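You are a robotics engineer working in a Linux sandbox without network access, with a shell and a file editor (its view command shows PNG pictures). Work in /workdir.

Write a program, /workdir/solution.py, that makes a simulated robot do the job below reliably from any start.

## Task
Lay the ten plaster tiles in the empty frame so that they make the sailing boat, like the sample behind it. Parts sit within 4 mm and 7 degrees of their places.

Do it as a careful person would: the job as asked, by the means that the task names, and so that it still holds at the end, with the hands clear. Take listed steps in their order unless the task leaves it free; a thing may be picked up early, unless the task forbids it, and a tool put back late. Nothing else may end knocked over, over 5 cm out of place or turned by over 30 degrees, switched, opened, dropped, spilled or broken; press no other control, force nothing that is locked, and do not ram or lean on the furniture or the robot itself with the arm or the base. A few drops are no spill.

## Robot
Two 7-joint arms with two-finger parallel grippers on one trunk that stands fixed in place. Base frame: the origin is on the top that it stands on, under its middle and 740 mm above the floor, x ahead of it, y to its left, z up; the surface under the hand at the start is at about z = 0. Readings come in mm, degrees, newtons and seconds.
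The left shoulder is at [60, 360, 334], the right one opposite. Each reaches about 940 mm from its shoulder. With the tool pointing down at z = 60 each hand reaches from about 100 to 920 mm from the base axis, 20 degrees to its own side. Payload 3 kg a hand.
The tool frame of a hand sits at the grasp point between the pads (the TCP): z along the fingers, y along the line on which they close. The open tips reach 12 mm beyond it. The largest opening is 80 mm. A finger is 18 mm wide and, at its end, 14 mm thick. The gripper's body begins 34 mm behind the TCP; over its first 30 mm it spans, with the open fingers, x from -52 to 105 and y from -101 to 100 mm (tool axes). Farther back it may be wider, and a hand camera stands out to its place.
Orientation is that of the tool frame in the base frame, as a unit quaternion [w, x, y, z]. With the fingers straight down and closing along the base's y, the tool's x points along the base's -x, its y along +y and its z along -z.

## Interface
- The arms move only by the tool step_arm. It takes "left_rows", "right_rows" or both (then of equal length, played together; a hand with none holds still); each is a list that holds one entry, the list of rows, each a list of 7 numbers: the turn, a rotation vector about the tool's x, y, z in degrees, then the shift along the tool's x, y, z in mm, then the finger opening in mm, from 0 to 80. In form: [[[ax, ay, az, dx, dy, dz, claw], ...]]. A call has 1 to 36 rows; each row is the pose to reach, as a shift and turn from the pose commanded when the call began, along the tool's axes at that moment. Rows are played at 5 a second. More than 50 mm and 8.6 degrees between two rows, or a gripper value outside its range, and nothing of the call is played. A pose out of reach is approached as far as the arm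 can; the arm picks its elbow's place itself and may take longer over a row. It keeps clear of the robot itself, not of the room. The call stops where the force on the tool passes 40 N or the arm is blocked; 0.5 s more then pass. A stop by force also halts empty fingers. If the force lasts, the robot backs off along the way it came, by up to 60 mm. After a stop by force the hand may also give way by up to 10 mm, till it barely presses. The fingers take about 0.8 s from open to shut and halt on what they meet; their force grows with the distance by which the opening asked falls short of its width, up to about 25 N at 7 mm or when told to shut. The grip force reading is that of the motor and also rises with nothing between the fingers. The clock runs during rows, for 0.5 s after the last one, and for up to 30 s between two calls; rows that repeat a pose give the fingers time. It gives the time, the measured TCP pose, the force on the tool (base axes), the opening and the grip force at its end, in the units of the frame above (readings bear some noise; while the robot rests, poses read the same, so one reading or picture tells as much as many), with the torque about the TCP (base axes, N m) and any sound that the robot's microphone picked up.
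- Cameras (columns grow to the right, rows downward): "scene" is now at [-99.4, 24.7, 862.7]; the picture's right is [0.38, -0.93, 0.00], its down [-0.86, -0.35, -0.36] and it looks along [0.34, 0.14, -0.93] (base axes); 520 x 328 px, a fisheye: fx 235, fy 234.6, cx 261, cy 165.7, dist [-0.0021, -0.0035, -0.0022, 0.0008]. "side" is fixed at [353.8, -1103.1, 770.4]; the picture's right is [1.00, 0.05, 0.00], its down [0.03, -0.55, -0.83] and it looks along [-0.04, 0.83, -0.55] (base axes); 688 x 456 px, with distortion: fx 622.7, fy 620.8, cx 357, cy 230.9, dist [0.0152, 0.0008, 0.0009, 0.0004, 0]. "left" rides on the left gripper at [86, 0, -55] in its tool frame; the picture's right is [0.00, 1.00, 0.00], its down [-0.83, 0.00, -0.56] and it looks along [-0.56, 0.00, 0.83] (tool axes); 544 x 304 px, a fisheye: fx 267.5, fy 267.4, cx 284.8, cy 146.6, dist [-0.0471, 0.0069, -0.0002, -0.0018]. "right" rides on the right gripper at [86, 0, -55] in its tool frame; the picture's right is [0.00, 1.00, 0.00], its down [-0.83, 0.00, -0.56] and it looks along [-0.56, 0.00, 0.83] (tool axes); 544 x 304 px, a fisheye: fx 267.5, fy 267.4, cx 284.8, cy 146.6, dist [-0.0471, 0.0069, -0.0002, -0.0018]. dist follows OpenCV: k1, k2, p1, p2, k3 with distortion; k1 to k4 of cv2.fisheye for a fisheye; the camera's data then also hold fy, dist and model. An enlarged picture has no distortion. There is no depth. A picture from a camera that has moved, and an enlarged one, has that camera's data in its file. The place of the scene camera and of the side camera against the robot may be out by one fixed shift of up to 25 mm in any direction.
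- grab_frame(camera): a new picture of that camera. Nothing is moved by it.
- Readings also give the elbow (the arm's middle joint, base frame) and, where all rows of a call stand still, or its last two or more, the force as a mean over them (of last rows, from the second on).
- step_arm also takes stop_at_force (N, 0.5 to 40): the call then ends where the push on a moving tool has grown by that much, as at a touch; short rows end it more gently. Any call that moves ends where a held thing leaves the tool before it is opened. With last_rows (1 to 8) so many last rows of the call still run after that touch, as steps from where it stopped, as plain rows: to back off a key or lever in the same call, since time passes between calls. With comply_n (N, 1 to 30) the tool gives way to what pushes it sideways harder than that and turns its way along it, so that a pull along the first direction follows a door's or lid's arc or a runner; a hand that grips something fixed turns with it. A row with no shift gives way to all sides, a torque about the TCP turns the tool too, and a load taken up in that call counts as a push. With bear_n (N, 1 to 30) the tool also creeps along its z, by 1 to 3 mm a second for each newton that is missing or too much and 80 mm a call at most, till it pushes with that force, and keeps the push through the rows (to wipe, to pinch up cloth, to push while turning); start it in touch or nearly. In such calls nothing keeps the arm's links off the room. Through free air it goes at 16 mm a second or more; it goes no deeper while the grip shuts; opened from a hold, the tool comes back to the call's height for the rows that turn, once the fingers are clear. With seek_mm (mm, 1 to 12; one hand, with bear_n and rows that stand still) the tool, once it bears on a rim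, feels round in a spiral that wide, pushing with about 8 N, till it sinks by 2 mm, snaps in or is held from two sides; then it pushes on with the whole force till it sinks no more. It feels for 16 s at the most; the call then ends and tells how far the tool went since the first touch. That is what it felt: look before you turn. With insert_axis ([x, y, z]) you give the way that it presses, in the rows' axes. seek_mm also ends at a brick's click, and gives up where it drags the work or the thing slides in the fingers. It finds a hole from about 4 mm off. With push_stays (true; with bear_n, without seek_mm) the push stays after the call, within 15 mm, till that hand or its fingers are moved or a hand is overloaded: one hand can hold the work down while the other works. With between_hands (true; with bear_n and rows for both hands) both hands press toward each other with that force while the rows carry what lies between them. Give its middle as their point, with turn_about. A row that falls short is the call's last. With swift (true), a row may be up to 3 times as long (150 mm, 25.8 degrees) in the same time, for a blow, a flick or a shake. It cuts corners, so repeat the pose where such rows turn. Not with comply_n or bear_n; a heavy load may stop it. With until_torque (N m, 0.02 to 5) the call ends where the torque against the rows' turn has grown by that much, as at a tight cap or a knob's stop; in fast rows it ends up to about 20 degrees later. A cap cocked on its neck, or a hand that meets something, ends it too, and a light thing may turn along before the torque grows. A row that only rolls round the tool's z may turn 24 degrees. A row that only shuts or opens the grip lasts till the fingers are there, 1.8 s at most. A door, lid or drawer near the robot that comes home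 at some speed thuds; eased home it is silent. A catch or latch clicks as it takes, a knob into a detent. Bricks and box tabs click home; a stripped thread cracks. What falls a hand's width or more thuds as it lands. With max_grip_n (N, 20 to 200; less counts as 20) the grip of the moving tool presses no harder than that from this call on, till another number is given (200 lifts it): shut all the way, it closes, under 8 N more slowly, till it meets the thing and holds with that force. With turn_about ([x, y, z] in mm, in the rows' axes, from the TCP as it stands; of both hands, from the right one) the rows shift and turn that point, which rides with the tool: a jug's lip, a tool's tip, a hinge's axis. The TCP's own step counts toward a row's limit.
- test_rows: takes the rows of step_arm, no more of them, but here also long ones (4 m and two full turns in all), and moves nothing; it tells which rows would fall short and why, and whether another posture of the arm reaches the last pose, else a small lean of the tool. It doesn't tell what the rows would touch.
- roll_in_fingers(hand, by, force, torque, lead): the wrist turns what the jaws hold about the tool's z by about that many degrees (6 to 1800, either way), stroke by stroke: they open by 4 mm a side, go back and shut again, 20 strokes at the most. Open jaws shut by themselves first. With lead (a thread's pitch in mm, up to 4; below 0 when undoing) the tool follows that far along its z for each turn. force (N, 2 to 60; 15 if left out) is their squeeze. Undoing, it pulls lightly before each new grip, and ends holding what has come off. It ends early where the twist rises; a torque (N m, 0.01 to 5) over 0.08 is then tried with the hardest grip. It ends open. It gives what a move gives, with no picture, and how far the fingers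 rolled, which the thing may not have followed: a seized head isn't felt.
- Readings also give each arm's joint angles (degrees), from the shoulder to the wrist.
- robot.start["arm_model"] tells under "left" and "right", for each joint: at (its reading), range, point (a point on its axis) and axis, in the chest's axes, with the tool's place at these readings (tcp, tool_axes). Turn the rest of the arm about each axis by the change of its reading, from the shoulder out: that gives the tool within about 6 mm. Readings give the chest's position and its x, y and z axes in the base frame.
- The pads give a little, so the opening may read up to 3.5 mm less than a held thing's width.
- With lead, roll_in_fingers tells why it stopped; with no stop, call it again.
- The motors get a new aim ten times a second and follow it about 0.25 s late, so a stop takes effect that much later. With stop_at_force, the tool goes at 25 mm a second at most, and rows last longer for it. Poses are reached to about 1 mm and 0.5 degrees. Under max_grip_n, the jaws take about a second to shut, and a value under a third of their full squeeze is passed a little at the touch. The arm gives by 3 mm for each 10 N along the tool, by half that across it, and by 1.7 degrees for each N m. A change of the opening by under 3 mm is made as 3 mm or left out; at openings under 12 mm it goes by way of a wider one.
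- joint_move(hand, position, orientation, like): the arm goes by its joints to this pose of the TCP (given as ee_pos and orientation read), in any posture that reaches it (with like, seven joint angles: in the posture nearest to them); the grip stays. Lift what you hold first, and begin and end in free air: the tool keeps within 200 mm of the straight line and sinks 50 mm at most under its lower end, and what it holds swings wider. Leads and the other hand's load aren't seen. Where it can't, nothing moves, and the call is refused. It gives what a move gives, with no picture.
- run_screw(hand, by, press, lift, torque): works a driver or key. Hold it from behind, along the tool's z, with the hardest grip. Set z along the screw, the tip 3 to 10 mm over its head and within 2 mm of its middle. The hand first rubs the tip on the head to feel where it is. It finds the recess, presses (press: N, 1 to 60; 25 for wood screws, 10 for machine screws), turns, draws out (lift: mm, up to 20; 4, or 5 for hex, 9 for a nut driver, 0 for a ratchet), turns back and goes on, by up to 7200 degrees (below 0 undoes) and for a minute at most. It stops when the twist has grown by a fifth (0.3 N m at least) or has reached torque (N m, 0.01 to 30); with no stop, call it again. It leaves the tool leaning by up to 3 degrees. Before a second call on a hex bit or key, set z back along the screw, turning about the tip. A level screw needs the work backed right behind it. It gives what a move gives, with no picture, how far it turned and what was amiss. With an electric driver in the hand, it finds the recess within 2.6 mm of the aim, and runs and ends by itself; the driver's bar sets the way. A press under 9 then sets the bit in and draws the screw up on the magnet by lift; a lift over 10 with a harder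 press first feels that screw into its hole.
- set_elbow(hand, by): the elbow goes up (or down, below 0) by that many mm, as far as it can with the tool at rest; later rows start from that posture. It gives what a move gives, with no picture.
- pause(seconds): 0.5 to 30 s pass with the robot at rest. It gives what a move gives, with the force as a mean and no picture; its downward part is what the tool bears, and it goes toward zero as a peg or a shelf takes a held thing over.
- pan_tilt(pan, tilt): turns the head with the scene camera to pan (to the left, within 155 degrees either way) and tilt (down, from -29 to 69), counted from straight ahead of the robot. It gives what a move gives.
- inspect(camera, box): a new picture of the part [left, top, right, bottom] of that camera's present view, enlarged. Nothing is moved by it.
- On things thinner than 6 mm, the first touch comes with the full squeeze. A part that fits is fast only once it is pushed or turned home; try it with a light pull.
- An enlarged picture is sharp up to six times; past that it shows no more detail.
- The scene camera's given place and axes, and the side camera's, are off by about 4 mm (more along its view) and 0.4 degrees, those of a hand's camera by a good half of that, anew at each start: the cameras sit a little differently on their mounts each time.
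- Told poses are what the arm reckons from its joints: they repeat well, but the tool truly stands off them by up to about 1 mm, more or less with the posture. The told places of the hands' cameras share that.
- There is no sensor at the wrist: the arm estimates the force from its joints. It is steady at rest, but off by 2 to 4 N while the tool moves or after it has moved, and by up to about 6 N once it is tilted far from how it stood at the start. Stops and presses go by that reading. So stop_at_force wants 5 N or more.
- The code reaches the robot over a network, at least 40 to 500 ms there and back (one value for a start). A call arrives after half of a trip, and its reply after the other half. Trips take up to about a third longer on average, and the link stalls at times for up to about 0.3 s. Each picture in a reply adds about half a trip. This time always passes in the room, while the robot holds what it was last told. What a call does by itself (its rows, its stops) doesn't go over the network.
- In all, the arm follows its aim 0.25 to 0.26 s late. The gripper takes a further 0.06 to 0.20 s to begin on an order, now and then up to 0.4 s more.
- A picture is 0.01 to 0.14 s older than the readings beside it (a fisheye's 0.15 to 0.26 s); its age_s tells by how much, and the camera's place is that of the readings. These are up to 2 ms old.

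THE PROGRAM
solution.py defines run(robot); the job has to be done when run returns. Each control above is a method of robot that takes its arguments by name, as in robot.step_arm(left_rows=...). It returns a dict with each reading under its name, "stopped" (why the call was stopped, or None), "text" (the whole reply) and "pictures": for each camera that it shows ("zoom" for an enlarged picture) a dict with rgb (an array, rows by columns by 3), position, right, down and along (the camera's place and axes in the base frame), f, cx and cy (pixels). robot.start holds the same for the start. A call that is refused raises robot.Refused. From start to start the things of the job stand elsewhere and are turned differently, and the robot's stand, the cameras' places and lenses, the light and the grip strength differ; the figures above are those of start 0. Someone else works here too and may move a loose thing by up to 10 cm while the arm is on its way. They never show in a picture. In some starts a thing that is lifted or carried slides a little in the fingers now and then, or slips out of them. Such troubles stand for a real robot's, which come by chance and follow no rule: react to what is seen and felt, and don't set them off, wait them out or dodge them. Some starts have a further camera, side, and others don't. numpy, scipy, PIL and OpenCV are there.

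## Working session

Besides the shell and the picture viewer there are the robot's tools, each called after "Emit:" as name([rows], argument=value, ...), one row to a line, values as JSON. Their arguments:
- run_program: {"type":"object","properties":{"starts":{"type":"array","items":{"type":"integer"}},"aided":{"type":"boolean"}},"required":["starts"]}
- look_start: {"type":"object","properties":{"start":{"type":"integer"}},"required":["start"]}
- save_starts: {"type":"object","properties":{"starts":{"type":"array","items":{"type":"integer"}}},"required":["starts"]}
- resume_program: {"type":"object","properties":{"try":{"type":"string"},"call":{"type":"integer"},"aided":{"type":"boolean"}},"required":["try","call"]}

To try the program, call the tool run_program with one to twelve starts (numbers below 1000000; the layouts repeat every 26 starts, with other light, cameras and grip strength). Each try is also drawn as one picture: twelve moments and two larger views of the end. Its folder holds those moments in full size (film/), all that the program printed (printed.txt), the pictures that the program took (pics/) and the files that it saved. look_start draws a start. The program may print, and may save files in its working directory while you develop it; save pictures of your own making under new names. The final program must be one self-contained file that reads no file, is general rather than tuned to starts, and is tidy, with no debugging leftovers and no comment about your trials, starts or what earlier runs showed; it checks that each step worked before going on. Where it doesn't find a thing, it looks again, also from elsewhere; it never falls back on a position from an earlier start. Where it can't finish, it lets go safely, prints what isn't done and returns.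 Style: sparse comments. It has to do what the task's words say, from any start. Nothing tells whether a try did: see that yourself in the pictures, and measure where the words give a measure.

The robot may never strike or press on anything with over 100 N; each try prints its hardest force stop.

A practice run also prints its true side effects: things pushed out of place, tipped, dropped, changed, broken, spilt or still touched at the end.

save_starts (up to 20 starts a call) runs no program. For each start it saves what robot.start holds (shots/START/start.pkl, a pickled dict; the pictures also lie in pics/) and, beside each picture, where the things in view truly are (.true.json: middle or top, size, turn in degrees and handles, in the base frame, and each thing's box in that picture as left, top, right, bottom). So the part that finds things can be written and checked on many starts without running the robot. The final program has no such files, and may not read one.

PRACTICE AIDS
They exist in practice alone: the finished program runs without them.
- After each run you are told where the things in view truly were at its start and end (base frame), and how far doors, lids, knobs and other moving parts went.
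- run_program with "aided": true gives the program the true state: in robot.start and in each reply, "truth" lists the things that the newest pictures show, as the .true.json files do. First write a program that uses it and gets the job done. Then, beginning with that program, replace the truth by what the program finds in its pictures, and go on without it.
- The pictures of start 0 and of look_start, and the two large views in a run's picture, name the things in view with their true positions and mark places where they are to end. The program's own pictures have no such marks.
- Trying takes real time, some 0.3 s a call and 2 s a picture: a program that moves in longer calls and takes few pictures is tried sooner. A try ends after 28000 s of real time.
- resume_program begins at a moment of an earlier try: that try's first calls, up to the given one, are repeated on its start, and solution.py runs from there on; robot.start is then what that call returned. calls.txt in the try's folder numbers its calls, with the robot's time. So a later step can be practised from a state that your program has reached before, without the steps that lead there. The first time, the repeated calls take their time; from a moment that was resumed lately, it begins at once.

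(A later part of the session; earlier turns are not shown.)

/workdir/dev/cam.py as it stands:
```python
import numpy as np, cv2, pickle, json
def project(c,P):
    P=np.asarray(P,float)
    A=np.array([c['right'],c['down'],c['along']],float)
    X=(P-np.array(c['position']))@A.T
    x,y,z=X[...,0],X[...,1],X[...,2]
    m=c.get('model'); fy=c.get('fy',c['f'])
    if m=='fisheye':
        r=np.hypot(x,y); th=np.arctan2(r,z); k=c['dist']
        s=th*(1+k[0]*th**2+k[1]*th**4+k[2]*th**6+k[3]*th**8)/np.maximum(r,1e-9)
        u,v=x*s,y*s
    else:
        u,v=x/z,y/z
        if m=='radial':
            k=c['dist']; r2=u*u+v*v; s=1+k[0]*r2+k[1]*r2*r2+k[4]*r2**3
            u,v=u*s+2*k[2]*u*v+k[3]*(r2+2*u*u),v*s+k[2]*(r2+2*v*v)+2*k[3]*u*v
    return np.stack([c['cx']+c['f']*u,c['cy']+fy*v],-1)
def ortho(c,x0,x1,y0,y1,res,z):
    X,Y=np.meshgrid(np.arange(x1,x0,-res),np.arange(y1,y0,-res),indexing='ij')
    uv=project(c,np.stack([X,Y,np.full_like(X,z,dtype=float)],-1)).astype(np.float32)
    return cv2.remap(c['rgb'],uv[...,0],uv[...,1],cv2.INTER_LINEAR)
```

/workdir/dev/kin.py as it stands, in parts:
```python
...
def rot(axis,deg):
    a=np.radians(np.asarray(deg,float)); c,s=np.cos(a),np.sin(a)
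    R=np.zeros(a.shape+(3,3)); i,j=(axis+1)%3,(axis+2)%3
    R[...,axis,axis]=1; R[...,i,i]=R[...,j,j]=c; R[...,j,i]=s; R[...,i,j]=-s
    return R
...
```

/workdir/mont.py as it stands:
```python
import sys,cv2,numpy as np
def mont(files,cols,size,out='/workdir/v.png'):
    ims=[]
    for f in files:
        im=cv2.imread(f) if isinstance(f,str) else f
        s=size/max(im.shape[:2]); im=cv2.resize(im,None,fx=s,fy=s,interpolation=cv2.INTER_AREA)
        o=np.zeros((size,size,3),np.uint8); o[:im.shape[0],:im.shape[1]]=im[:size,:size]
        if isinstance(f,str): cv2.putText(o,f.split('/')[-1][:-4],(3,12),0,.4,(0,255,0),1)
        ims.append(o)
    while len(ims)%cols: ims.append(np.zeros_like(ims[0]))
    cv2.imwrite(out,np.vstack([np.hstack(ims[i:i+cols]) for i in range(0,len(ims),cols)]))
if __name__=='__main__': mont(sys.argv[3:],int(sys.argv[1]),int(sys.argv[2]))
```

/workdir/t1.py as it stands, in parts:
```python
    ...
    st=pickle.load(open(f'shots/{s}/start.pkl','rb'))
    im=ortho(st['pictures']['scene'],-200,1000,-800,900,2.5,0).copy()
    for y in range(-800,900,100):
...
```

View /workdir/v.png

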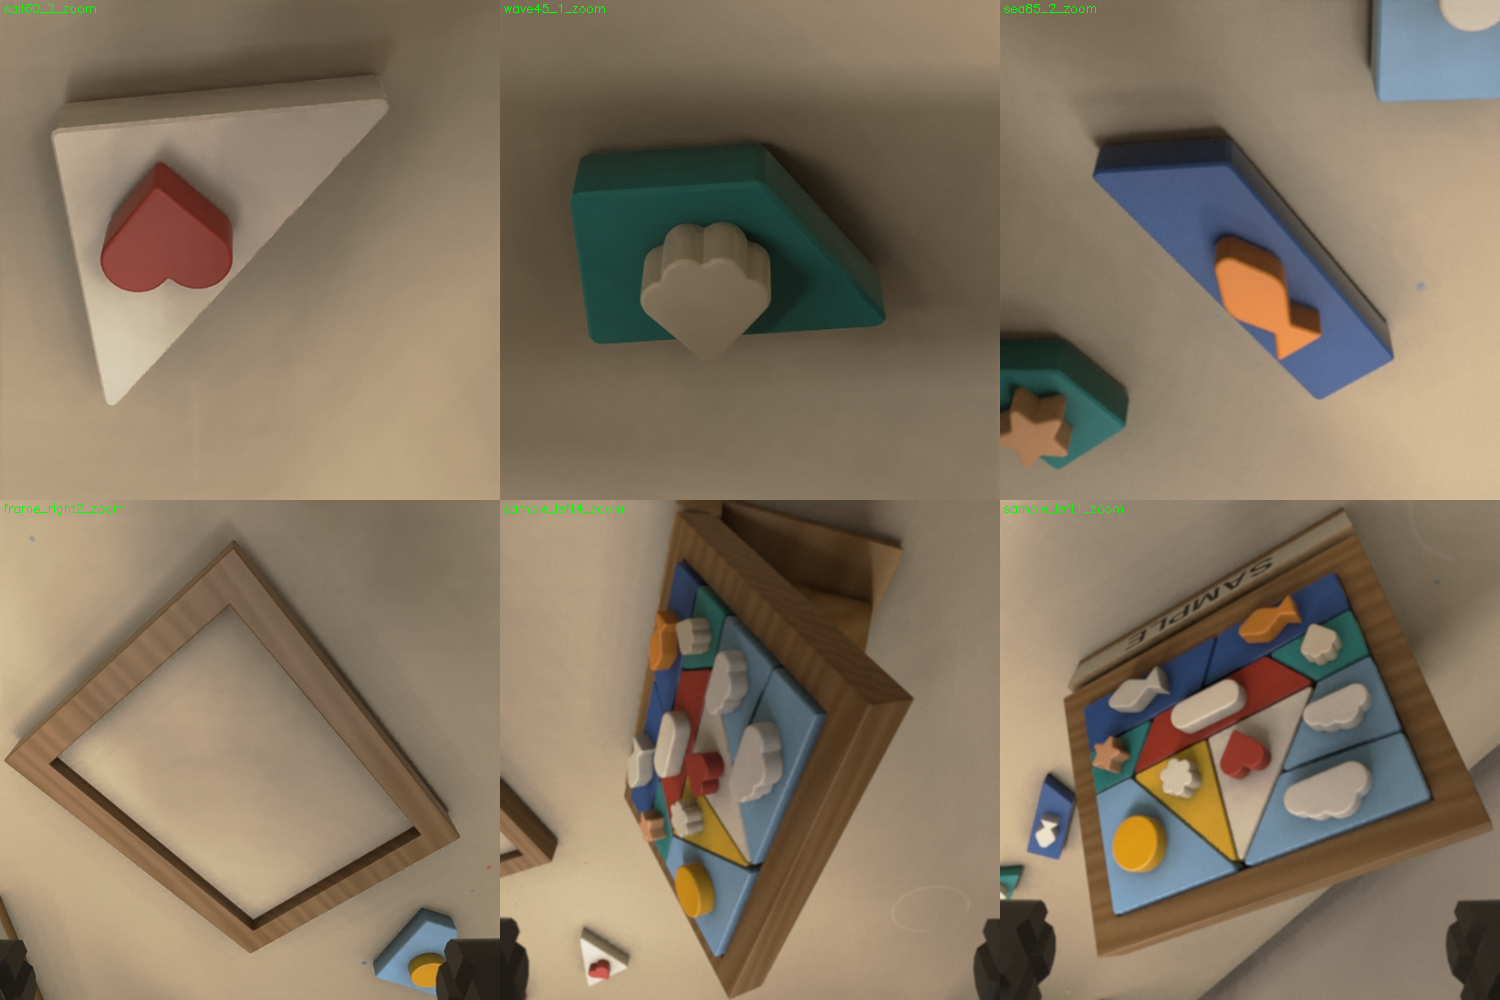

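```bash
cd /workdir; cat > t3.py <<'E'
import sys; sys.path.insert(0,'dev')
from cam import *; from kin import rot
from mont import mont
D='runs/007_start13/'
T={t['name'].split()[0]+str(int(t['size'][0])):t for t in pickle.load(open(D+'hull108_0.pkl','rb'))['truth']}
for f in ('sail47_0','sea85_0','sky88_0','sky73_0','wave44_0','frame_left0','sea95_0','sail60_0','wave45_0','sky56_0'):
    for t in pickle.load(open(D+f+'.pkl','rb'))['truth']: T[t['name'].split()[0]+str(int(t['size'][0]))]=t
pickle.dump(T,open('dev/T13.pkl','wb'))
ims=[];out={}
for nm in 'hull108 sail47 sail60 sea85 sea95 sky56 sky73 sky88 wave44 wave45'.split():
    c=pickle.load(open(D+nm+'_0.pkl','rb'))['pictures']['zoom']; t=T[nm]
    g=np.arange(-64,64,0.25); X,Y=np.meshgrid(g,-g)
    P=np.stack([X,Y,X*0+13.5],-1)@rot(2,t['yaw']).T+[*t['centre'][:2],0]
    uv=project(c,P).astype(np.float32); im=cv2.remap(c['rgb'],uv[...,0],uv[...,1],cv2.INTER_LINEAR,borderMode=cv2.BORDER_REPLICATE)[:,:,::-1].copy()
    for k in range(-60,61,10):
        a=int((k+64)*4); cv2.line(im,(a,0),(a,512),(0,0,0) if k else (0,0,255),1) if k%20==0 else None; cv2.line(im,(0,a),(512,a),(0,0,0) if k else (0,0,255),1) if k%20==0 else None
    cv2.putText(im,nm,(5,30),0,1,(0,255,0),2); ims.append(im)
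a=cv2.imread(D+'wave45_1_zoom.png'); ims.append(cv2.resize(a[140:260,60:180],None,fx=4,fy=4,interpolation=cv2.INTER_CUBIC)*2)
a=cv2.imread(D+'wave45_0_zoom.png'); ims.append(cv2.resize(a[150:270,60:180],None,fx=4,fy=4,interpolation=cv2.INTER_CUBIC))
mont(ims,4,384)
E
python3 t3.py
```

```text
(no output)
```

View /workdir/v.png

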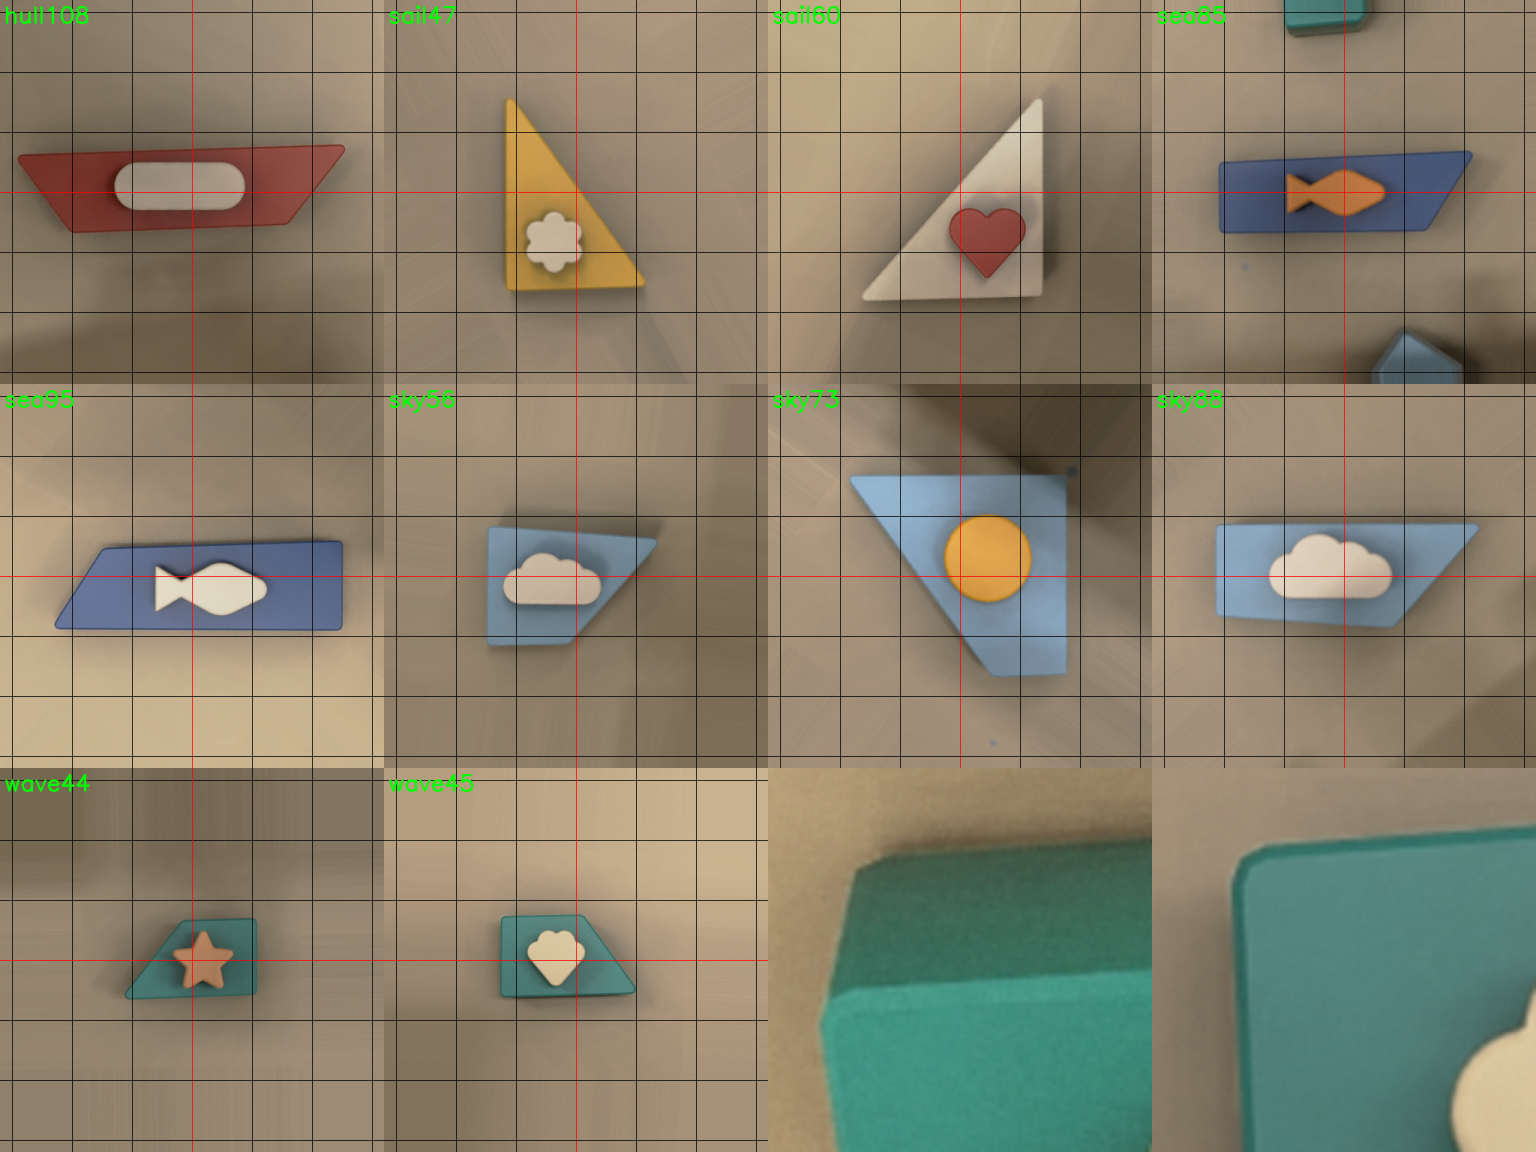

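```bash
cd /workdir; cat > ba.py <<'E'
import sys,glob; sys.path.insert(0,'dev')
from cam import *; from kin import rot
from scipy.optimize import least_squares
from scipy.spatial.transform import Rotation as Rot
from scipy.ndimage import gaussian_filter1d
np.set_printoptions(precision=2,suppress=True,linewidth=160)
D='runs/007_start13/'; T=pickle.load(open('dev/T13.pkl','rb'))
V={'hull108':[(-59,12.3),(-40.7,-13.7),(32,-10.7),(52,16)],'sail47':[(-23.3,33),(-23.3,-32.7),(24,-31.3)],'sail60':[(27.7,32.7),(-33.7,-36.3),(27.7,-34.3)],
'sea85':[(-41.7,9.7),(-41.7,-13.7),(27.7,-12.7),(43.7,13.7)],'sea95':[(-29.3,9.3),(-46.3,-17.7),(50.3,-18),(50.3,11.7)],'sky56':[(-29.3,16.3),(-29.3,-23.3),(-2.3,-22.7),(28,12.3)],
'sky73':[(-37.7,33.3),(11,-33.3),(35.7,-32.7),(35.7,33.7)],'sky88':[(-42.7,17.3),(-42.7,-13),(16.3,-17.3),(45.7,17.3)],'wave44':[(-3.3,13.3),(-23,-13),(21.7,-11.3),(21.7,13.7)],'wave45':[(-25,14.7),(-25,-12.3),(20.7,-11),(2.7,15)]}
P={}; S={}
def par(k,v,s): P[k]=np.array(v,float); S[k]=np.broadcast_to(np.array(s,float),P[k].shape)
views=[]
for f in sorted(glob.glob(D+'*.pkl')):
    r=pickle.load(open(f,'rb')); nm=f.split('/')[-1][:-4]
    if 'hand' not in r or 'sample' in nm: continue
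    c=r['pictures']['zoom']; views.append(dict(nm=nm,obj=nm.split('_')[0],h=r['hand'],c=c,img=c['rgb'].astype(np.float32)))
    par('v'+nm,[0]*6,[.04]*3+[.35]*3)
for h in('left','right'): par(h,[0]*6,[.4]*3+[3]*3)
par('f',[1.,0,0],[1e-5,1,1])
for k,v in V.items(): par('V'+k,v,5); par('p'+k,[*T[k]['centre'][:2],T[k]['yaw']],[1e-3]*3)
t=T['plaque202']; par('pframe',[*t['centre'][:2],t['yaw']],[.4,.4,.4]); par('fr',[101,80,82.5,61.5,24,12],[.15,.15,3,3,.25,5]); par('slab',[14],3); par('z0',[0],1)
def camof(P,v):
    c=v['c']; A=np.array([c['right'],c['down'],c['along']]); u,_,w=np.linalg.svd(A); A=u@w
    d=P[v['h']]+P['v'+v['nm']]
    return c['position']+A.T@d[3:],Rot.from_rotvec(d[:3],degrees=True).as_matrix()@A,c['f']*P['f'][0],np.array([c['cx'],c['cy']])+P['f'][1:]
def proj(cam,X):
    Y=(X-cam[0])@cam[1].T; return cam[3]+cam[2]*Y[...,:2]/Y[...,2:]
B=0.55
def segs(P,v,cam,kinds=None):
    p=P['p'+v['obj']]; R=rot(2,p[2]); o=np.r_[p[:2],0]; C=(cam[0]-o)@R; out=[]; K=[]
    def add(poly,fn):
        for i in range(len(poly)):
            a,b=poly[i],poly[(i+1)%len(poly)]; d=(b-a)/np.linalg.norm(b-a); n=np.array([d[1],-d[0]])
            fn(a,b,n,(C[:2]-a)@n,i)
    def seg(a,b,z): out.append(np.array([[*a,z],[*b,z]])@R.T+o)
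    if v['obj']=='frame':
        W,H,w,h,zt,zf=P['fr']; sq=np.array([[-1,-1],[1,-1],[1,1],[-1,1.]])
        def fo(a,b,n,s,i): seg(a,b,zt); K.append(s<-5); seg(a,b,0); K.append(s>40)
        def fi(a,b,n,s,i): seg(a,b,zt); K.append(True); seg(a,b,zf); K.append(s<-75)
        add(sq*[W,H],fo); add(sq*[w,h],fi)
    else:
        def ft(a,b,n,s,i):
            seg(a,b,P['slab'][0]-B); K.append(s<0 and -s<C[2]); seg(a,b,P['z0'][0]); K.append(s>40); seg(a,b,P['slab'][0]-B); K.append(s>60)
        add(P['V'+v['obj']],ft)
    return np.array(out),np.array(K)
OPP=np.array([[.2,.2,.2],[.7,-.7,0],[.4,.4,-.8]])
def measure(v,rng):
    cam=camof(P,v); s,K=segs(P,v,cam); M=[]
    for i in np.flatnonzero(K):
        a,b=proj(cam,s[i]); L=np.linalg.norm(b-a); d=(b-a)/L; n=np.array([d[1],-d[0]]); sc=L/np.linalg.norm(s[i][1]-s[i][0])
        r=max(2.5,rng*sc); o=np.arange(-r-2,r+2.01,.25)
        ts=np.linspace(5*sc,L-5*sc,8)
        for t in ts:
            G=a+(t+np.arange(-5,5.1))[:,None,None]*d+o[None,:,None]*n
            if G.min()<1 or G.max()>542: continue
            pr=cv2.remap(v['img'],G[...,0].astype(np.float32),G[...,1].astype(np.float32),cv2.INTER_LINEAR).mean(0)@OPP.T
            g=np.linalg.norm(gaussian_filter1d(pr,3,axis=0,order=1),axis=1)[8:-8]; k=g.argmax()
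            if 0<k<len(g)-1 and g[k]>.3:
                x=o[8+k]+.25*.5*(g[k-1]-g[k+1])/(g[k-1]-2*g[k]+g[k+1])
                M.append((i,*(a+t*d+x*n)))
    v['M']=np.array(M)
def vres(P,v):
    cam=camof(P,v); s,_=segs(P,v,cam); uv=proj(cam,s[v['M'][:,0].astype(int)]); d=uv[:,1]-uv[:,0]; d/=np.linalg.norm(d,axis=1)[:,None]
    e=v['M'][:,1:]-uv[:,0]; return e[:,0]*d[:,1]-e[:,1]*d[:,0]
P0={k:v.copy() for k,v in P.items()}
keys=list(P); idx={}; n=0
for k in keys: idx[k]=np.arange(n,n+P[k].size); n+=P[k].size
def step(use,sig):
    H=np.diag(np.concatenate([1/S[k].ravel()**2 for k in keys])); g=H@np.concatenate([(P[k]-P0[k]).ravel() for k in keys])
    for v in use:
        r=vres(P,v); ks=[v['h'],'v'+v['nm'],'f','p'+v['obj']]+(['fr'] if v['obj']=='frame' else ['V'+v['obj'],'slab','z0']); J=[]
        for k in ks:
            for i in range(P[k].size):
                P[k].flat[i]+=1e-4; J.append((vres(P,v)-r)/1e-4); P[k].flat[i]-=1e-4
        J=np.array(J).T; ii=np.concatenate([idx[k] for k in ks]); w=1/(1+(r/sig)**2)/.5**2
        H[np.ix_(ii,ii)]+=J.T@(J*w[:,None]); g[ii]+=J.T@(w*r)
    d=-np.linalg.solve(H,g)
    for k in keys: P[k]+=d[idx[k]].reshape(P[k].shape)
fr=[v for v in views if v['obj']=='frame']
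for rng,sig in((6,6),(4,3),(2,1),(1.5,.7)):
    for v in fr: measure(v,rng)
    for _ in range(3): step(fr,sig)
print(P['left'],P['right'],P['fr'],P['pframe'])
for k in V:
    v=[v for v in views if v['nm']==k+'_0'][0]; cam=camof(P,v); p=P['p'+k]; R=rot(2,p[2]); o=np.r_[p[:2],0]
    uv=project(v['c'],np.c_[np.array(V[k]),[13.5]*len(V[k])]@R.T+o); d=np.c_[(uv-cam[3])/cam[2],np.ones(len(uv))]@cam[1]
    P['V'+k][:]=P0['V'+k][:]=((cam[0]+d*((13.5-cam[0][2])/d[:,2])[:,None]-o)@R)[:,:2]
for rng,sig in((2.5,5),(2,3),(1.5,1.5),(1,.7),(.7,.5)):
    for v in views: measure(v,rng)
    for _ in range(3): step(views,sig)
for k in P:
    if k[0]!='v' and not(k[0]=='p' and k!='pframe'): print(k,P[k].ravel())
print('rms',np.array([np.median(np.abs(vres(P,v))) for v in views]))
print('view dev',np.array([P['v'+v['nm']] for v in views]).std(0))
pickle.dump((P,[(v['nm'],camof(P,v)) for v in views]),open('dev/ba13.pkl','wb'))
for v in views:
    if v['nm'] in('frame_right2','frame_left0','wave45_1','sea85_2','sail60_2','sky88_3'):
        r=vres(P,v); print(v['nm'],[(int(i),round(float(np.median(r[v['M'][:,0]==i])),2)) for i in np.unique(v['M'][:,0])])
E
time python3 ba.py
```

```text
[ 0.02 -0.12 -0.17 -1.02  1.04  0.63] [-0.42 -0.3   0.    1.82  4.95  3.16] [101.06  79.98  81.33  60.67  23.05  21.82] [275.75 107.32 -79.98]
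left [-0.01  0.   -0.17 -0.74 -0.48  0.43]
right [-0.25 -0.39 -0.03  1.35  3.75  2.69]
f [ 1.    0.23 -1.78]
Vhull108 [-55.93   9.67 -36.77 -16.24  34.65 -13.57  55.68  13.19]
Vsail47 [-23.58  35.37 -23.68 -32.48  24.65 -31.08]
Vsail60 [ 31.2   35.3  -30.97 -34.59  31.12 -32.83]
Vsea85 [-42.68   9.33 -42.48 -14.58  27.05 -14.07  43.99  12.94]
Vsea95 [-29.93  12.5  -47.39 -14.5   49.06 -14.96  49.16  14.88]
Vsky56 [-25.85  19.01 -26.17 -20.82   1.02 -20.22  32.36  14.56]
Vsky73 [-37.94  33.19  11.01 -34.28  36.16 -33.57  36.15  33.34]
Vsky88 [-43.67  17.38 -43.72 -13.51  15.51 -17.57  46.4   17.33]
Vwave44 [ -2.62  13.16 -23.64 -13.42  22.43 -11.88  22.47  13.84]
Vwave45 [-23.08  10.56 -23.28 -16.36  23.19 -15.14   4.15  11.12]
pframe [275.84 107.54 -80.  ]
fr [101.03  80.02  81.25  60.71  22.92  22.73]
slab [13.46]
z0 [1.99]
rms [0.1  0.34 0.09 0.19 0.1  0.27 0.14 0.18 0.21 0.18 0.02 0.08 0.07 0.19 0.11 0.06 0.13 0.14 0.11 0.19 0.62 0.2  0.04 0.07 0.12 0.02 0.05 0.09 0.14 0.07 0.12
 0.03 0.06 0.1  0.13 0.14]
view dev [0.04 0.03 0.01 0.49 0.73 0.31]
frame_left0 [(0, 0.03), (2, -0.1), (4, -0.04), (6, 0.06), (8, -0.26), (10, 0.07), (11, -0.04), (12, -0.33), (14, 0.07), (15, -0.04)]
frame_right2 [(4, 0.16), (8, 0.1), (10, 0.0), (12, 0.22), (13, 0.01), (14, 0.17), (15, -0.06)]
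sail60_2 [(0, -2.99), (4, -0.11), (5, -0.03), (6, 0.07)]
sea85_2 [(0, -0.62), (5, -0.02), (7, -1.32), (9, -0.28)]
sky88_3 [(0, -0.02), (4, 0.04), (5, 0.02), (7, 0.16), (8, -0.25), (9, 0.02)]
wave45_1 [(0, 0.04), (3, -0.14), (7, -0.0), (10, -0.3), (11, 0.15)]
real	0m4.275s
user	0m4.051s
sys	0m0.271s
```

```bash
cd /workdir; cat >> ba.py <<'E'
from mont import mont
ims=[]
for v in views:
    if v['nm'] in('frame_right2','frame_left1','frame_right0','sail60_2','sea85_2','sky88_3'):
        im=cv2.resize(v['c']['rgb'][:,:,::-1],None,fx=2,fy=2,interpolation=cv2.INTER_CUBIC); cam=camof(P,v); s,K=segs(P,v,cam)
        for a,b in proj(cam,s[K]):
            for t in np.linspace(0,1,30): cv2.circle(im,tuple(int(x) for x in (a+t*(b-a))*2+1),1,(0,255,0),-1)
        c=proj(cam,s[K][-1][0])*2; x,y=np.clip(c-220,0,1088-440).astype(int)
        ims.append(im[y:y+440,x:x+440])
mont(ims,3,440)
E
python3 ba.py >/dev/null
```

```text
(no output)
```

View /workdir/v.png

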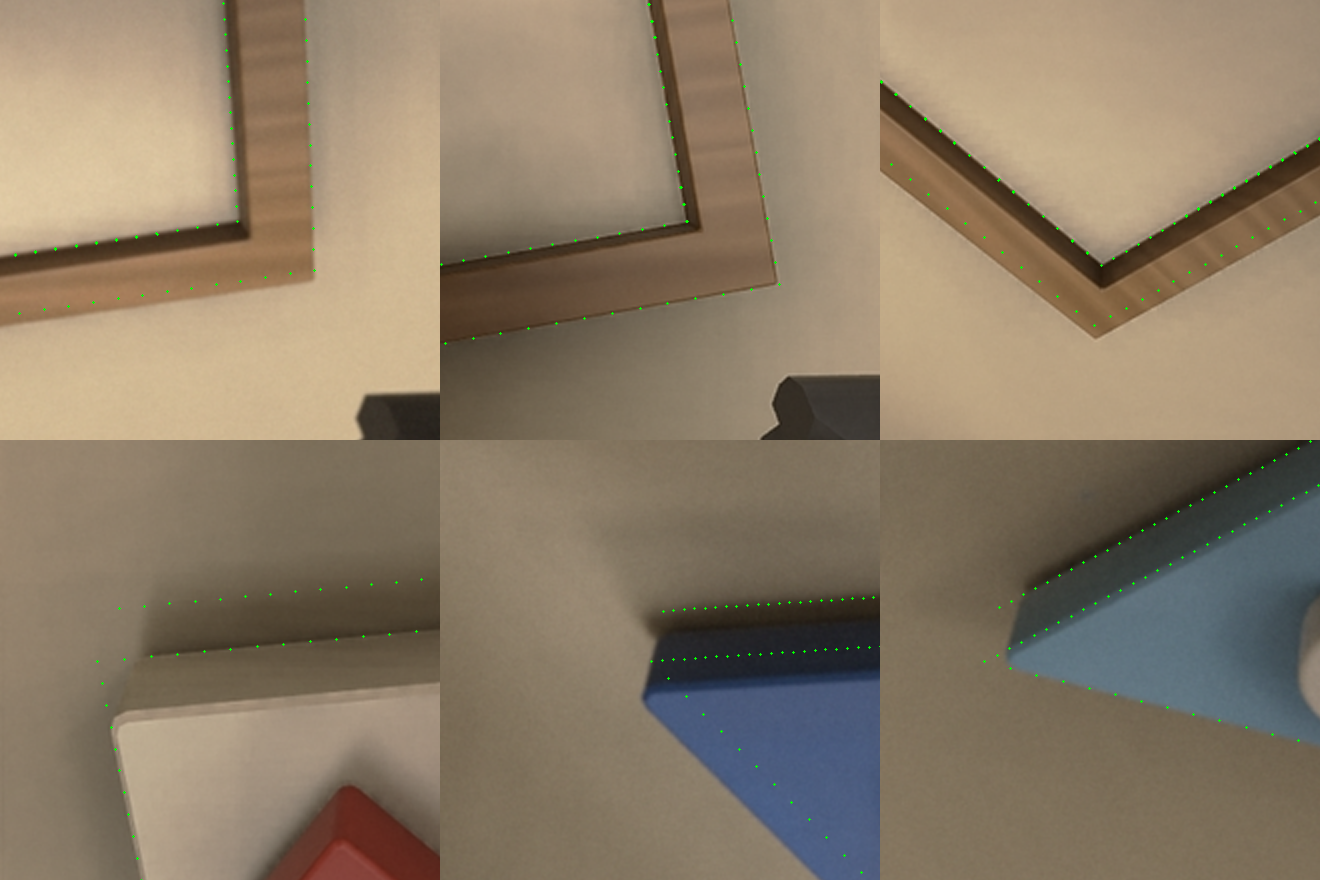

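```bash
cd /workdir; python3 - <<'E'
s=open('ba.py').read()
a=s.index("    if v['obj']=='frame':\n        W,H"); b=s.index("def vres")
s=s[:a]+'''    def wide(s,h): return h*s/C[2]
    if v['obj']=='frame':
        W,H,w,h,zt,zf=P['fr']; sq=np.array([[-1,-1],[1,-1],[1,1],[-1,1.]])
        def fo(a,b,n,s,i): seg(a,b,zt); K.append(1 if s<0 else 0); seg(a,b,0); K.append(4 if s>40 else 0)
        def fi(a,b,n,s,i): seg(a,b,zt); K.append((1 if s<0 else 2 if s>40 else 0) if STAGE>0 else 0); seg(a,b,zf); K.append(3 if s>40 and STAGE>0 else 0)
        add(sq*[W,H],fo); add((sq*[w,h])[::-1],fi)
    else:
        def ft(a,b,n,s,i):
            seg(a,b,P['slab'][0]-B); K.append(1 if s<2 and -s<C[2] else 2 if s>40 and STAGE>1 else 0); seg(a,b,P['z0'][0]); K.append(4 if s>40 and STAGE>1 else 0)
        add(P['V'+v['obj']],ft)
    return np.array(out),np.array(K)
def measure(v,rng):
    cam=camof(P,v); s,K=segs(P,v,cam); M=[]
    for i in np.flatnonzero(K):
        a,b=proj(cam,s[i]); L=np.linalg.norm(b-a); d=(b-a)/L; n=np.array([-d[1],d[0]]); sc=L/np.linalg.norm(s[i][1]-s[i][0])
        r=max(2.5,rng*sc); o=np.arange(-r-2,r+2.01,.25)
        ts=np.linspace(5*sc,L-5*sc,8)
        for t in ts:
            G=a+(t+np.arange(-5,5.1))[:,None,None]*d+o[None,:,None]*n
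            if G.min()<1 or G.max()>542: continue
            pr=cv2.remap(v['img'],G[...,0].astype(np.float32),G[...,1].astype(np.float32),cv2.INTER_LINEAR).mean(0)
            Y=pr.mean(1); ch=pr/(Y[:,None]+8)
            gy=gaussian_filter1d(Y,3,order=1); gc=np.linalg.norm(gaussian_filter1d(ch,3,axis=0,order=1),axis=1)*np.median(Y)
            g={1:np.hypot(gc,.3*gy),2:-gy,3:gy,4:gc}[K[i]][8:-8]; k=g.argmax()
            if 0<k<len(g)-1 and g[k]>.3:
                x=o[8+k]+.25*.5*(g[k-1]-g[k+1])/(g[k-1]-2*g[k]+g[k+1])
                M.append((i,*(a+t*d+x*n)))
    v['M']=np.array(M); v['K']=K
'''+s[b:]
s=s.replace("for rng,sig in((6,6),(4,3),(2,1),(1.5,.7)):","for STAGE,rng,sig in((0,7,6),(0,5,3),(0,2,1),(1,4,3),(1,2,1),(1,1.5,.7)):")
s=s.replace("for rng,sig in((2.5,5),(2,3),(1.5,1.5),(1,.7),(.7,.5)):","for STAGE,rng,sig in((1,5,5),(1,3,3),(1,1.5,1.5),(2,2,1.5),(2,1,.7),(2,.7,.5)):")
s=s.replace("[.15,.15,3,3,.25,5]","[.15,.15,3,3,2,5]").replace("[1e-5,1,1]","[1e-5,.3,.3]").replace("(int(i),round","(int(v['K'][int(i)]),round")
open('ba.py','w').write(s)
E
python3 ba.py
```

```text
[ 0.09  0.   -0.14 -0.91 -1.18  0.05] [ 0.08 -0.21  0.03  2.06  0.11  2.3 ] [101.03  79.99  84.64  63.57  22.94  11.66] [275.36 107.52 -79.96]
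left [ 0.11  0.02 -0.12 -0.59 -1.05 -0.12]
right [ 0.04 -0.24  0.04  2.13  0.55  1.98]
f [ 1.    0.02 -0.06]
Vhull108 [-56.3   12.29 -37.15 -13.61  34.53 -10.84  55.49  15.95]
Vsail47 [-23.62  35.39 -23.69 -32.8   24.83 -31.32]
Vsail60 [ 29.58  36.38 -32.71 -33.74  29.56 -31.94]
Vsea85 [-42.71  10.59 -42.54 -13.17  26.73 -12.64  43.64  14.3 ]
Vsea95 [-31.46  11.8  -48.77 -15.11  47.67 -15.54  47.8   14.35]
Vsky56 [-28.38  19.69 -28.68 -20.31  -1.37 -19.7   30.07  15.32]
Vsky73 [-38.62  33.    10.61 -34.73  35.91 -33.99  35.91  33.24]
Vsky88 [-43.84  17.6  -43.86 -13.44  15.62 -17.47  46.66  17.64]
Vwave44 [ -2.75  12.74 -23.71 -13.83  22.36 -12.26  22.36  13.43]
Vwave45 [-22.14  13.52 -22.35 -13.43  24.04 -12.11   5.06  14.12]
pframe [275.38 107.55 -79.95]
fr [101.02  79.98  84.67  63.56  23.27  11.68]
slab [13.51]
z0 [2.03]
rms [0.21 0.25 0.19 0.26 0.27 0.16 0.15 0.38 0.28 0.21 0.02 0.07 0.11 0.28 0.15 0.07 0.1  0.19 0.17 0.06 0.1  0.2  0.04 0.09 0.06 0.02 0.05 0.09 0.1  0.04 0.08
 0.04 0.07 0.08 0.14 0.3 ]
view dev [0.01 0.01 0.01 0.17 0.2  0.22]
frame_left0 [(1, -0.1), (1, -0.1), (1, -0.09), (1, -0.14), (2, 0.26), (3, -0.41), (2, 0.15), (3, -0.29), (2, 0.25), (3, -0.38), (2, 0.08), (3, -0.18)]
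frame_right2 [(1, 0.04), (1, 0.15), (2, -0.04), (3, 1.43), (1, -0.14), (1, 0.07), (2, -0.17), (3, 1.57)]
sail60_2 [(1, 0.09), (2, -0.17), (4, 0.25), (1, 0.88)]
sea85_2 [(1, -0.05), (4, 0.11), (4, -0.12), (1, 0.06)]
sky88_3 [(1, -0.04), (2, -0.02), (4, 0.1), (2, -0.01), (4, -0.05), (1, 0.12)]
wave45_1 [(1, 0.05), (1, 0.1), (2, -0.57), (4, 0.11), (2, 0.03), (4, 0.07)]
```

View /workdir/v.png

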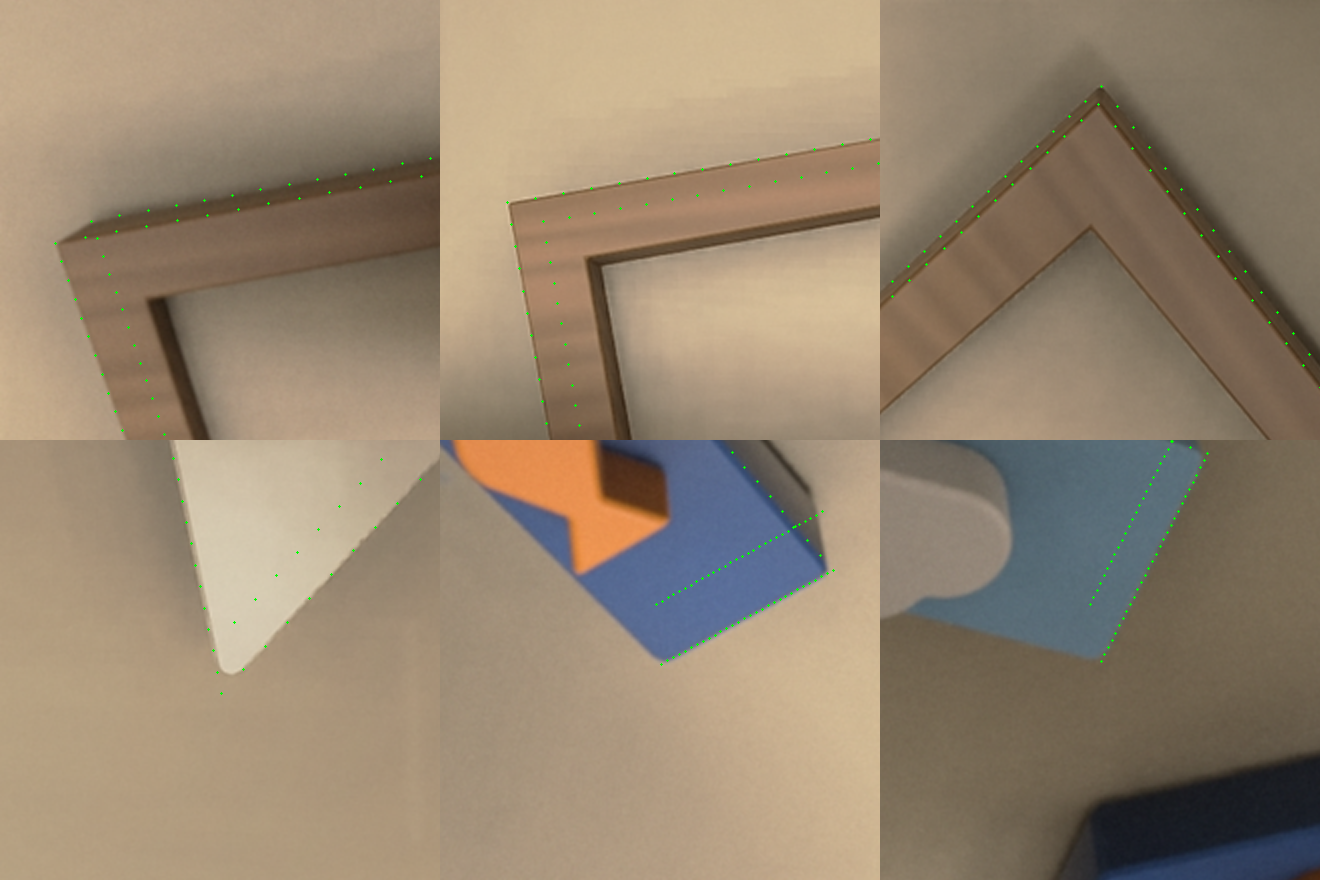

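```bash
cd /workdir; cat > part.py <<'E'
import sys; sys.path.insert(0,'dev')
from cam import *; from kin import rot
from scipy.optimize import least_squares
np.set_printoptions(precision=2,suppress=True,linewidth=160)
P,cams=pickle.load(open('dev/ba13.pkl','rb')); cams=dict(cams)
names='hull108 sail47 sail60 sea85 sea95 sky56 sky73 sky88 wave44 wave45'.split()
def inset(V,d):
    V=np.array(V,float); e=np.roll(V,-1,0)-V; e/=np.linalg.norm(e,axis=1)[:,None]; n=np.c_[e[:,1],-e[:,0]]; m=np.roll(n,1,0)
    return V-d*(n+m)/(1+(n*m).sum(1))[:,None]
def layout(x):
    W,H,g,s0,s1,d0,d1,xb,xt,hb0,hb1,ht0,ht1,mb,mt,ys,ts=x
    sea=lambda u:(u,s0+(s1-s0)*(u+W)/(2*W)); deck=lambda u:(u,d0+(d1-d0)*(u+W)/(2*W))
    top=(mt,H); mid=tuple(np.array(deck(ht0))*(1-ts)+np.array(top)*ts)
    L={'hull108':[deck(ht0),sea(hb0),sea(hb1),deck(ht1)],'sail47':[top,deck(mb),deck(ht1)],'sail60':[top,deck(ht0),deck(mb)],
    'sea85':[sea(-W),(-W,-H),(xb,-H),sea(xt)],'sea95':[sea(xt),(xb,-H),(W,-H),sea(W)],'sky56':[(-W,ys),deck(-W),deck(ht0),mid],
    'sky73':[top,deck(ht1),deck(W),(W,H)],'sky88':[(-W,H),(-W,ys),mid,top],'wave44':[deck(ht1),sea(hb1),sea(W),deck(W)],'wave45':[deck(-W),sea(-W),sea(hb0),deck(ht0)]}
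    return {k:inset(v,g/2) for k,v in L.items()}
def align(A,B):
    a,b=A-A.mean(0),B-B.mean(0); th=np.arctan2((a[:,0]*b[:,1]-a[:,1]*b[:,0]).sum(),(a*b).sum()); R=rot(2,np.degrees(th))[:2,:2]
    return R,B.mean(0)-R@A.mean(0)
def res(x):
    L=layout(x); r=[]
    for k in names:
        R,t=align(L[k],P['V'+k]); r.append((L[k]@R.T+t-P['V'+k]).ravel())
    return np.concatenate(r)
x0=[84,63,1,-38,-32,-10,-5,-13,4,-35,37,-56,58,8,8,31,.5]
s=least_squares(res,x0,loss='soft_l1',f_scale=.1); print(s.x,np.abs(s.fun).max(),s.fun.std())
L=layout(s.x)
for k in names: print(k,L[k].ravel(),np.abs(L[k]@align(L[k],P['V'+k])[0].T+align(L[k],P['V'+k])[1]-P['V'+k]).max().round(2))
D='runs/007_start13/'; rel={}; vis=np.full((130*6,172*6,3),255,np.uint8)
for k in names:
    c=pickle.load(open(D+k+'_0.pkl','rb'))['pictures']['zoom']; cam=cams[k+'_0']; R,t=align(L[k],P['V'+k]); p=P['p'+k]
    X,Y=np.meshgrid(np.arange(172*6)/6-86,65-np.arange(130*6)/6); Q=(np.stack([X,Y],-1)@R.T+t)@rot(2,p[2])[:2,:2].T+p[:2]
    Z=(np.dstack([Q,X*0+23])-cam[0])@cam[1].T; uv=(cam[3]+cam[2]*Z[...,:2]/Z[...,2:]).astype(np.float32)
    im=cv2.remap(c['rgb'],uv[...,0],uv[...,1],cv2.INTER_LINEAR); m=np.zeros(X.shape,np.uint8)
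    cv2.fillPoly(m,[np.round(np.c_[inset(L[k],1.5)[:,0]+86,65-inset(L[k],1.5)[:,1]]*6).astype(np.int32)],1); m=m>0
    f=cv2.GaussianBlur(im.astype(np.float32),(0,0),.8); ch=f/f.sum(-1,keepdims=True)
    ring=m&~(cv2.erode(m.astype(np.uint8),np.ones((9,9)))>0); c0=np.median(ch[ring],0); d=np.linalg.norm(ch-c0,axis=-1)
    b=((d>.5*np.percentile(d[m],90))&m).astype(np.uint8); cs,_=cv2.findContours(b,cv2.RETR_EXTERNAL,cv2.CHAIN_APPROX_NONE); cn=max(cs,key=cv2.contourArea)
    ap=cv2.approxPolyDP(cn,2.4,True); rel[k]=np.c_[ap[:,0,0]/6-86,65-ap[:,0,1]/6]
    vis[m]=im[m]; cv2.polylines(vis,[ap],True,(0,255,0),1); cv2.polylines(vis,[np.round(np.c_[L[k][:,0]+86,65-L[k][:,1]]*6).astype(np.int32)],True,(0,0,0),1)
    print(k,len(ap),rel[k].min(0),rel[k].max(0),np.ptp(rel[k],axis=0))
pickle.dump((L,rel),open('dev/layout.pkl','wb')); cv2.imwrite('v.png',vis[:,:,::-1])
E
python3 part.py
```

```text
[ 84.04  62.95   1.07 -38.16 -31.99 -10.14  -5.22 -13.92   3.91 -36.06  36.22 -55.96  58.04   8.03   8.1   30.93   0.5 ] 0.11159533805327726 0.037316271430576343
hull108 [-54.92  -9.83 -35.8  -35.85  35.95 -33.22  56.91  -6.55] 0.06
sail47 [ 8.63 61.3   8.56 -6.89 57.01 -5.47] 0.04
sail60 [  7.56  61.54 -54.74  -8.75   7.49  -6.93] 0.09
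sea85 [-83.5  -38.67 -83.5  -62.41 -14.22 -62.41   2.91 -35.5 ] 0.05
sea95 [  4.21 -35.45 -12.95 -62.41  83.5  -62.41  83.5  -32.54] 0.03
sky56 [-83.5   30.36 -83.5   -9.59 -56.21  -8.79 -25.01  26.4 ] 0.03
sky73 [ 9.15 62.41 58.31 -5.44 83.5  -4.7  83.5  62.41] 0.11
sky88 [-83.5   62.41 -83.5   31.43 -24.11  27.41   6.91  62.41] 0.06
wave44 [ 58.31  -6.51  37.36 -33.16  83.5  -31.47  83.5   -5.77] 0.07
wave45 [-83.5  -10.66 -83.5  -37.6  -37.09 -35.9  -56.22  -9.86] 0.05
hull108 14 [-20. -28.] [ 21.   -12.83] [41.   15.17]
sail47 24 [16.17  0.33] [34.33 20.17] [18.17 19.83]
sail60 14 [-23.     0.67] [ 0.5  22.33] [23.5  21.67]
sea85 15 [-59.83 -56.5 ] [-28.5  -41.83] [31.33 14.67]
sea95 14 [ 22. -57.] [ 57.33 -40.33] [35.33 16.67]
sky56 19 [-76.83   4.67] [-46.  21.] [30.83 16.33]
sky73 16 [42.83 20.33] [70.17 47.83] [27.33 27.5 ]
sky88 21 [-64.33  37.67] [-25.    58.33] [39.33 20.67]
wave44 18 [ 55.5  -28.83] [ 74.67 -10.5 ] [19.17 18.33]
wave45 15 [-73.83 -33.  ] [-55.67 -15.67] [18.17 17.33]/workdir/part.py:37: RuntimeWarning: invalid value encountered in divide
  f=cv2.GaussianBlur(im.astype(np.float32),(0,0),.8); ch=f/f.sum(-1,keepdims=True)
```

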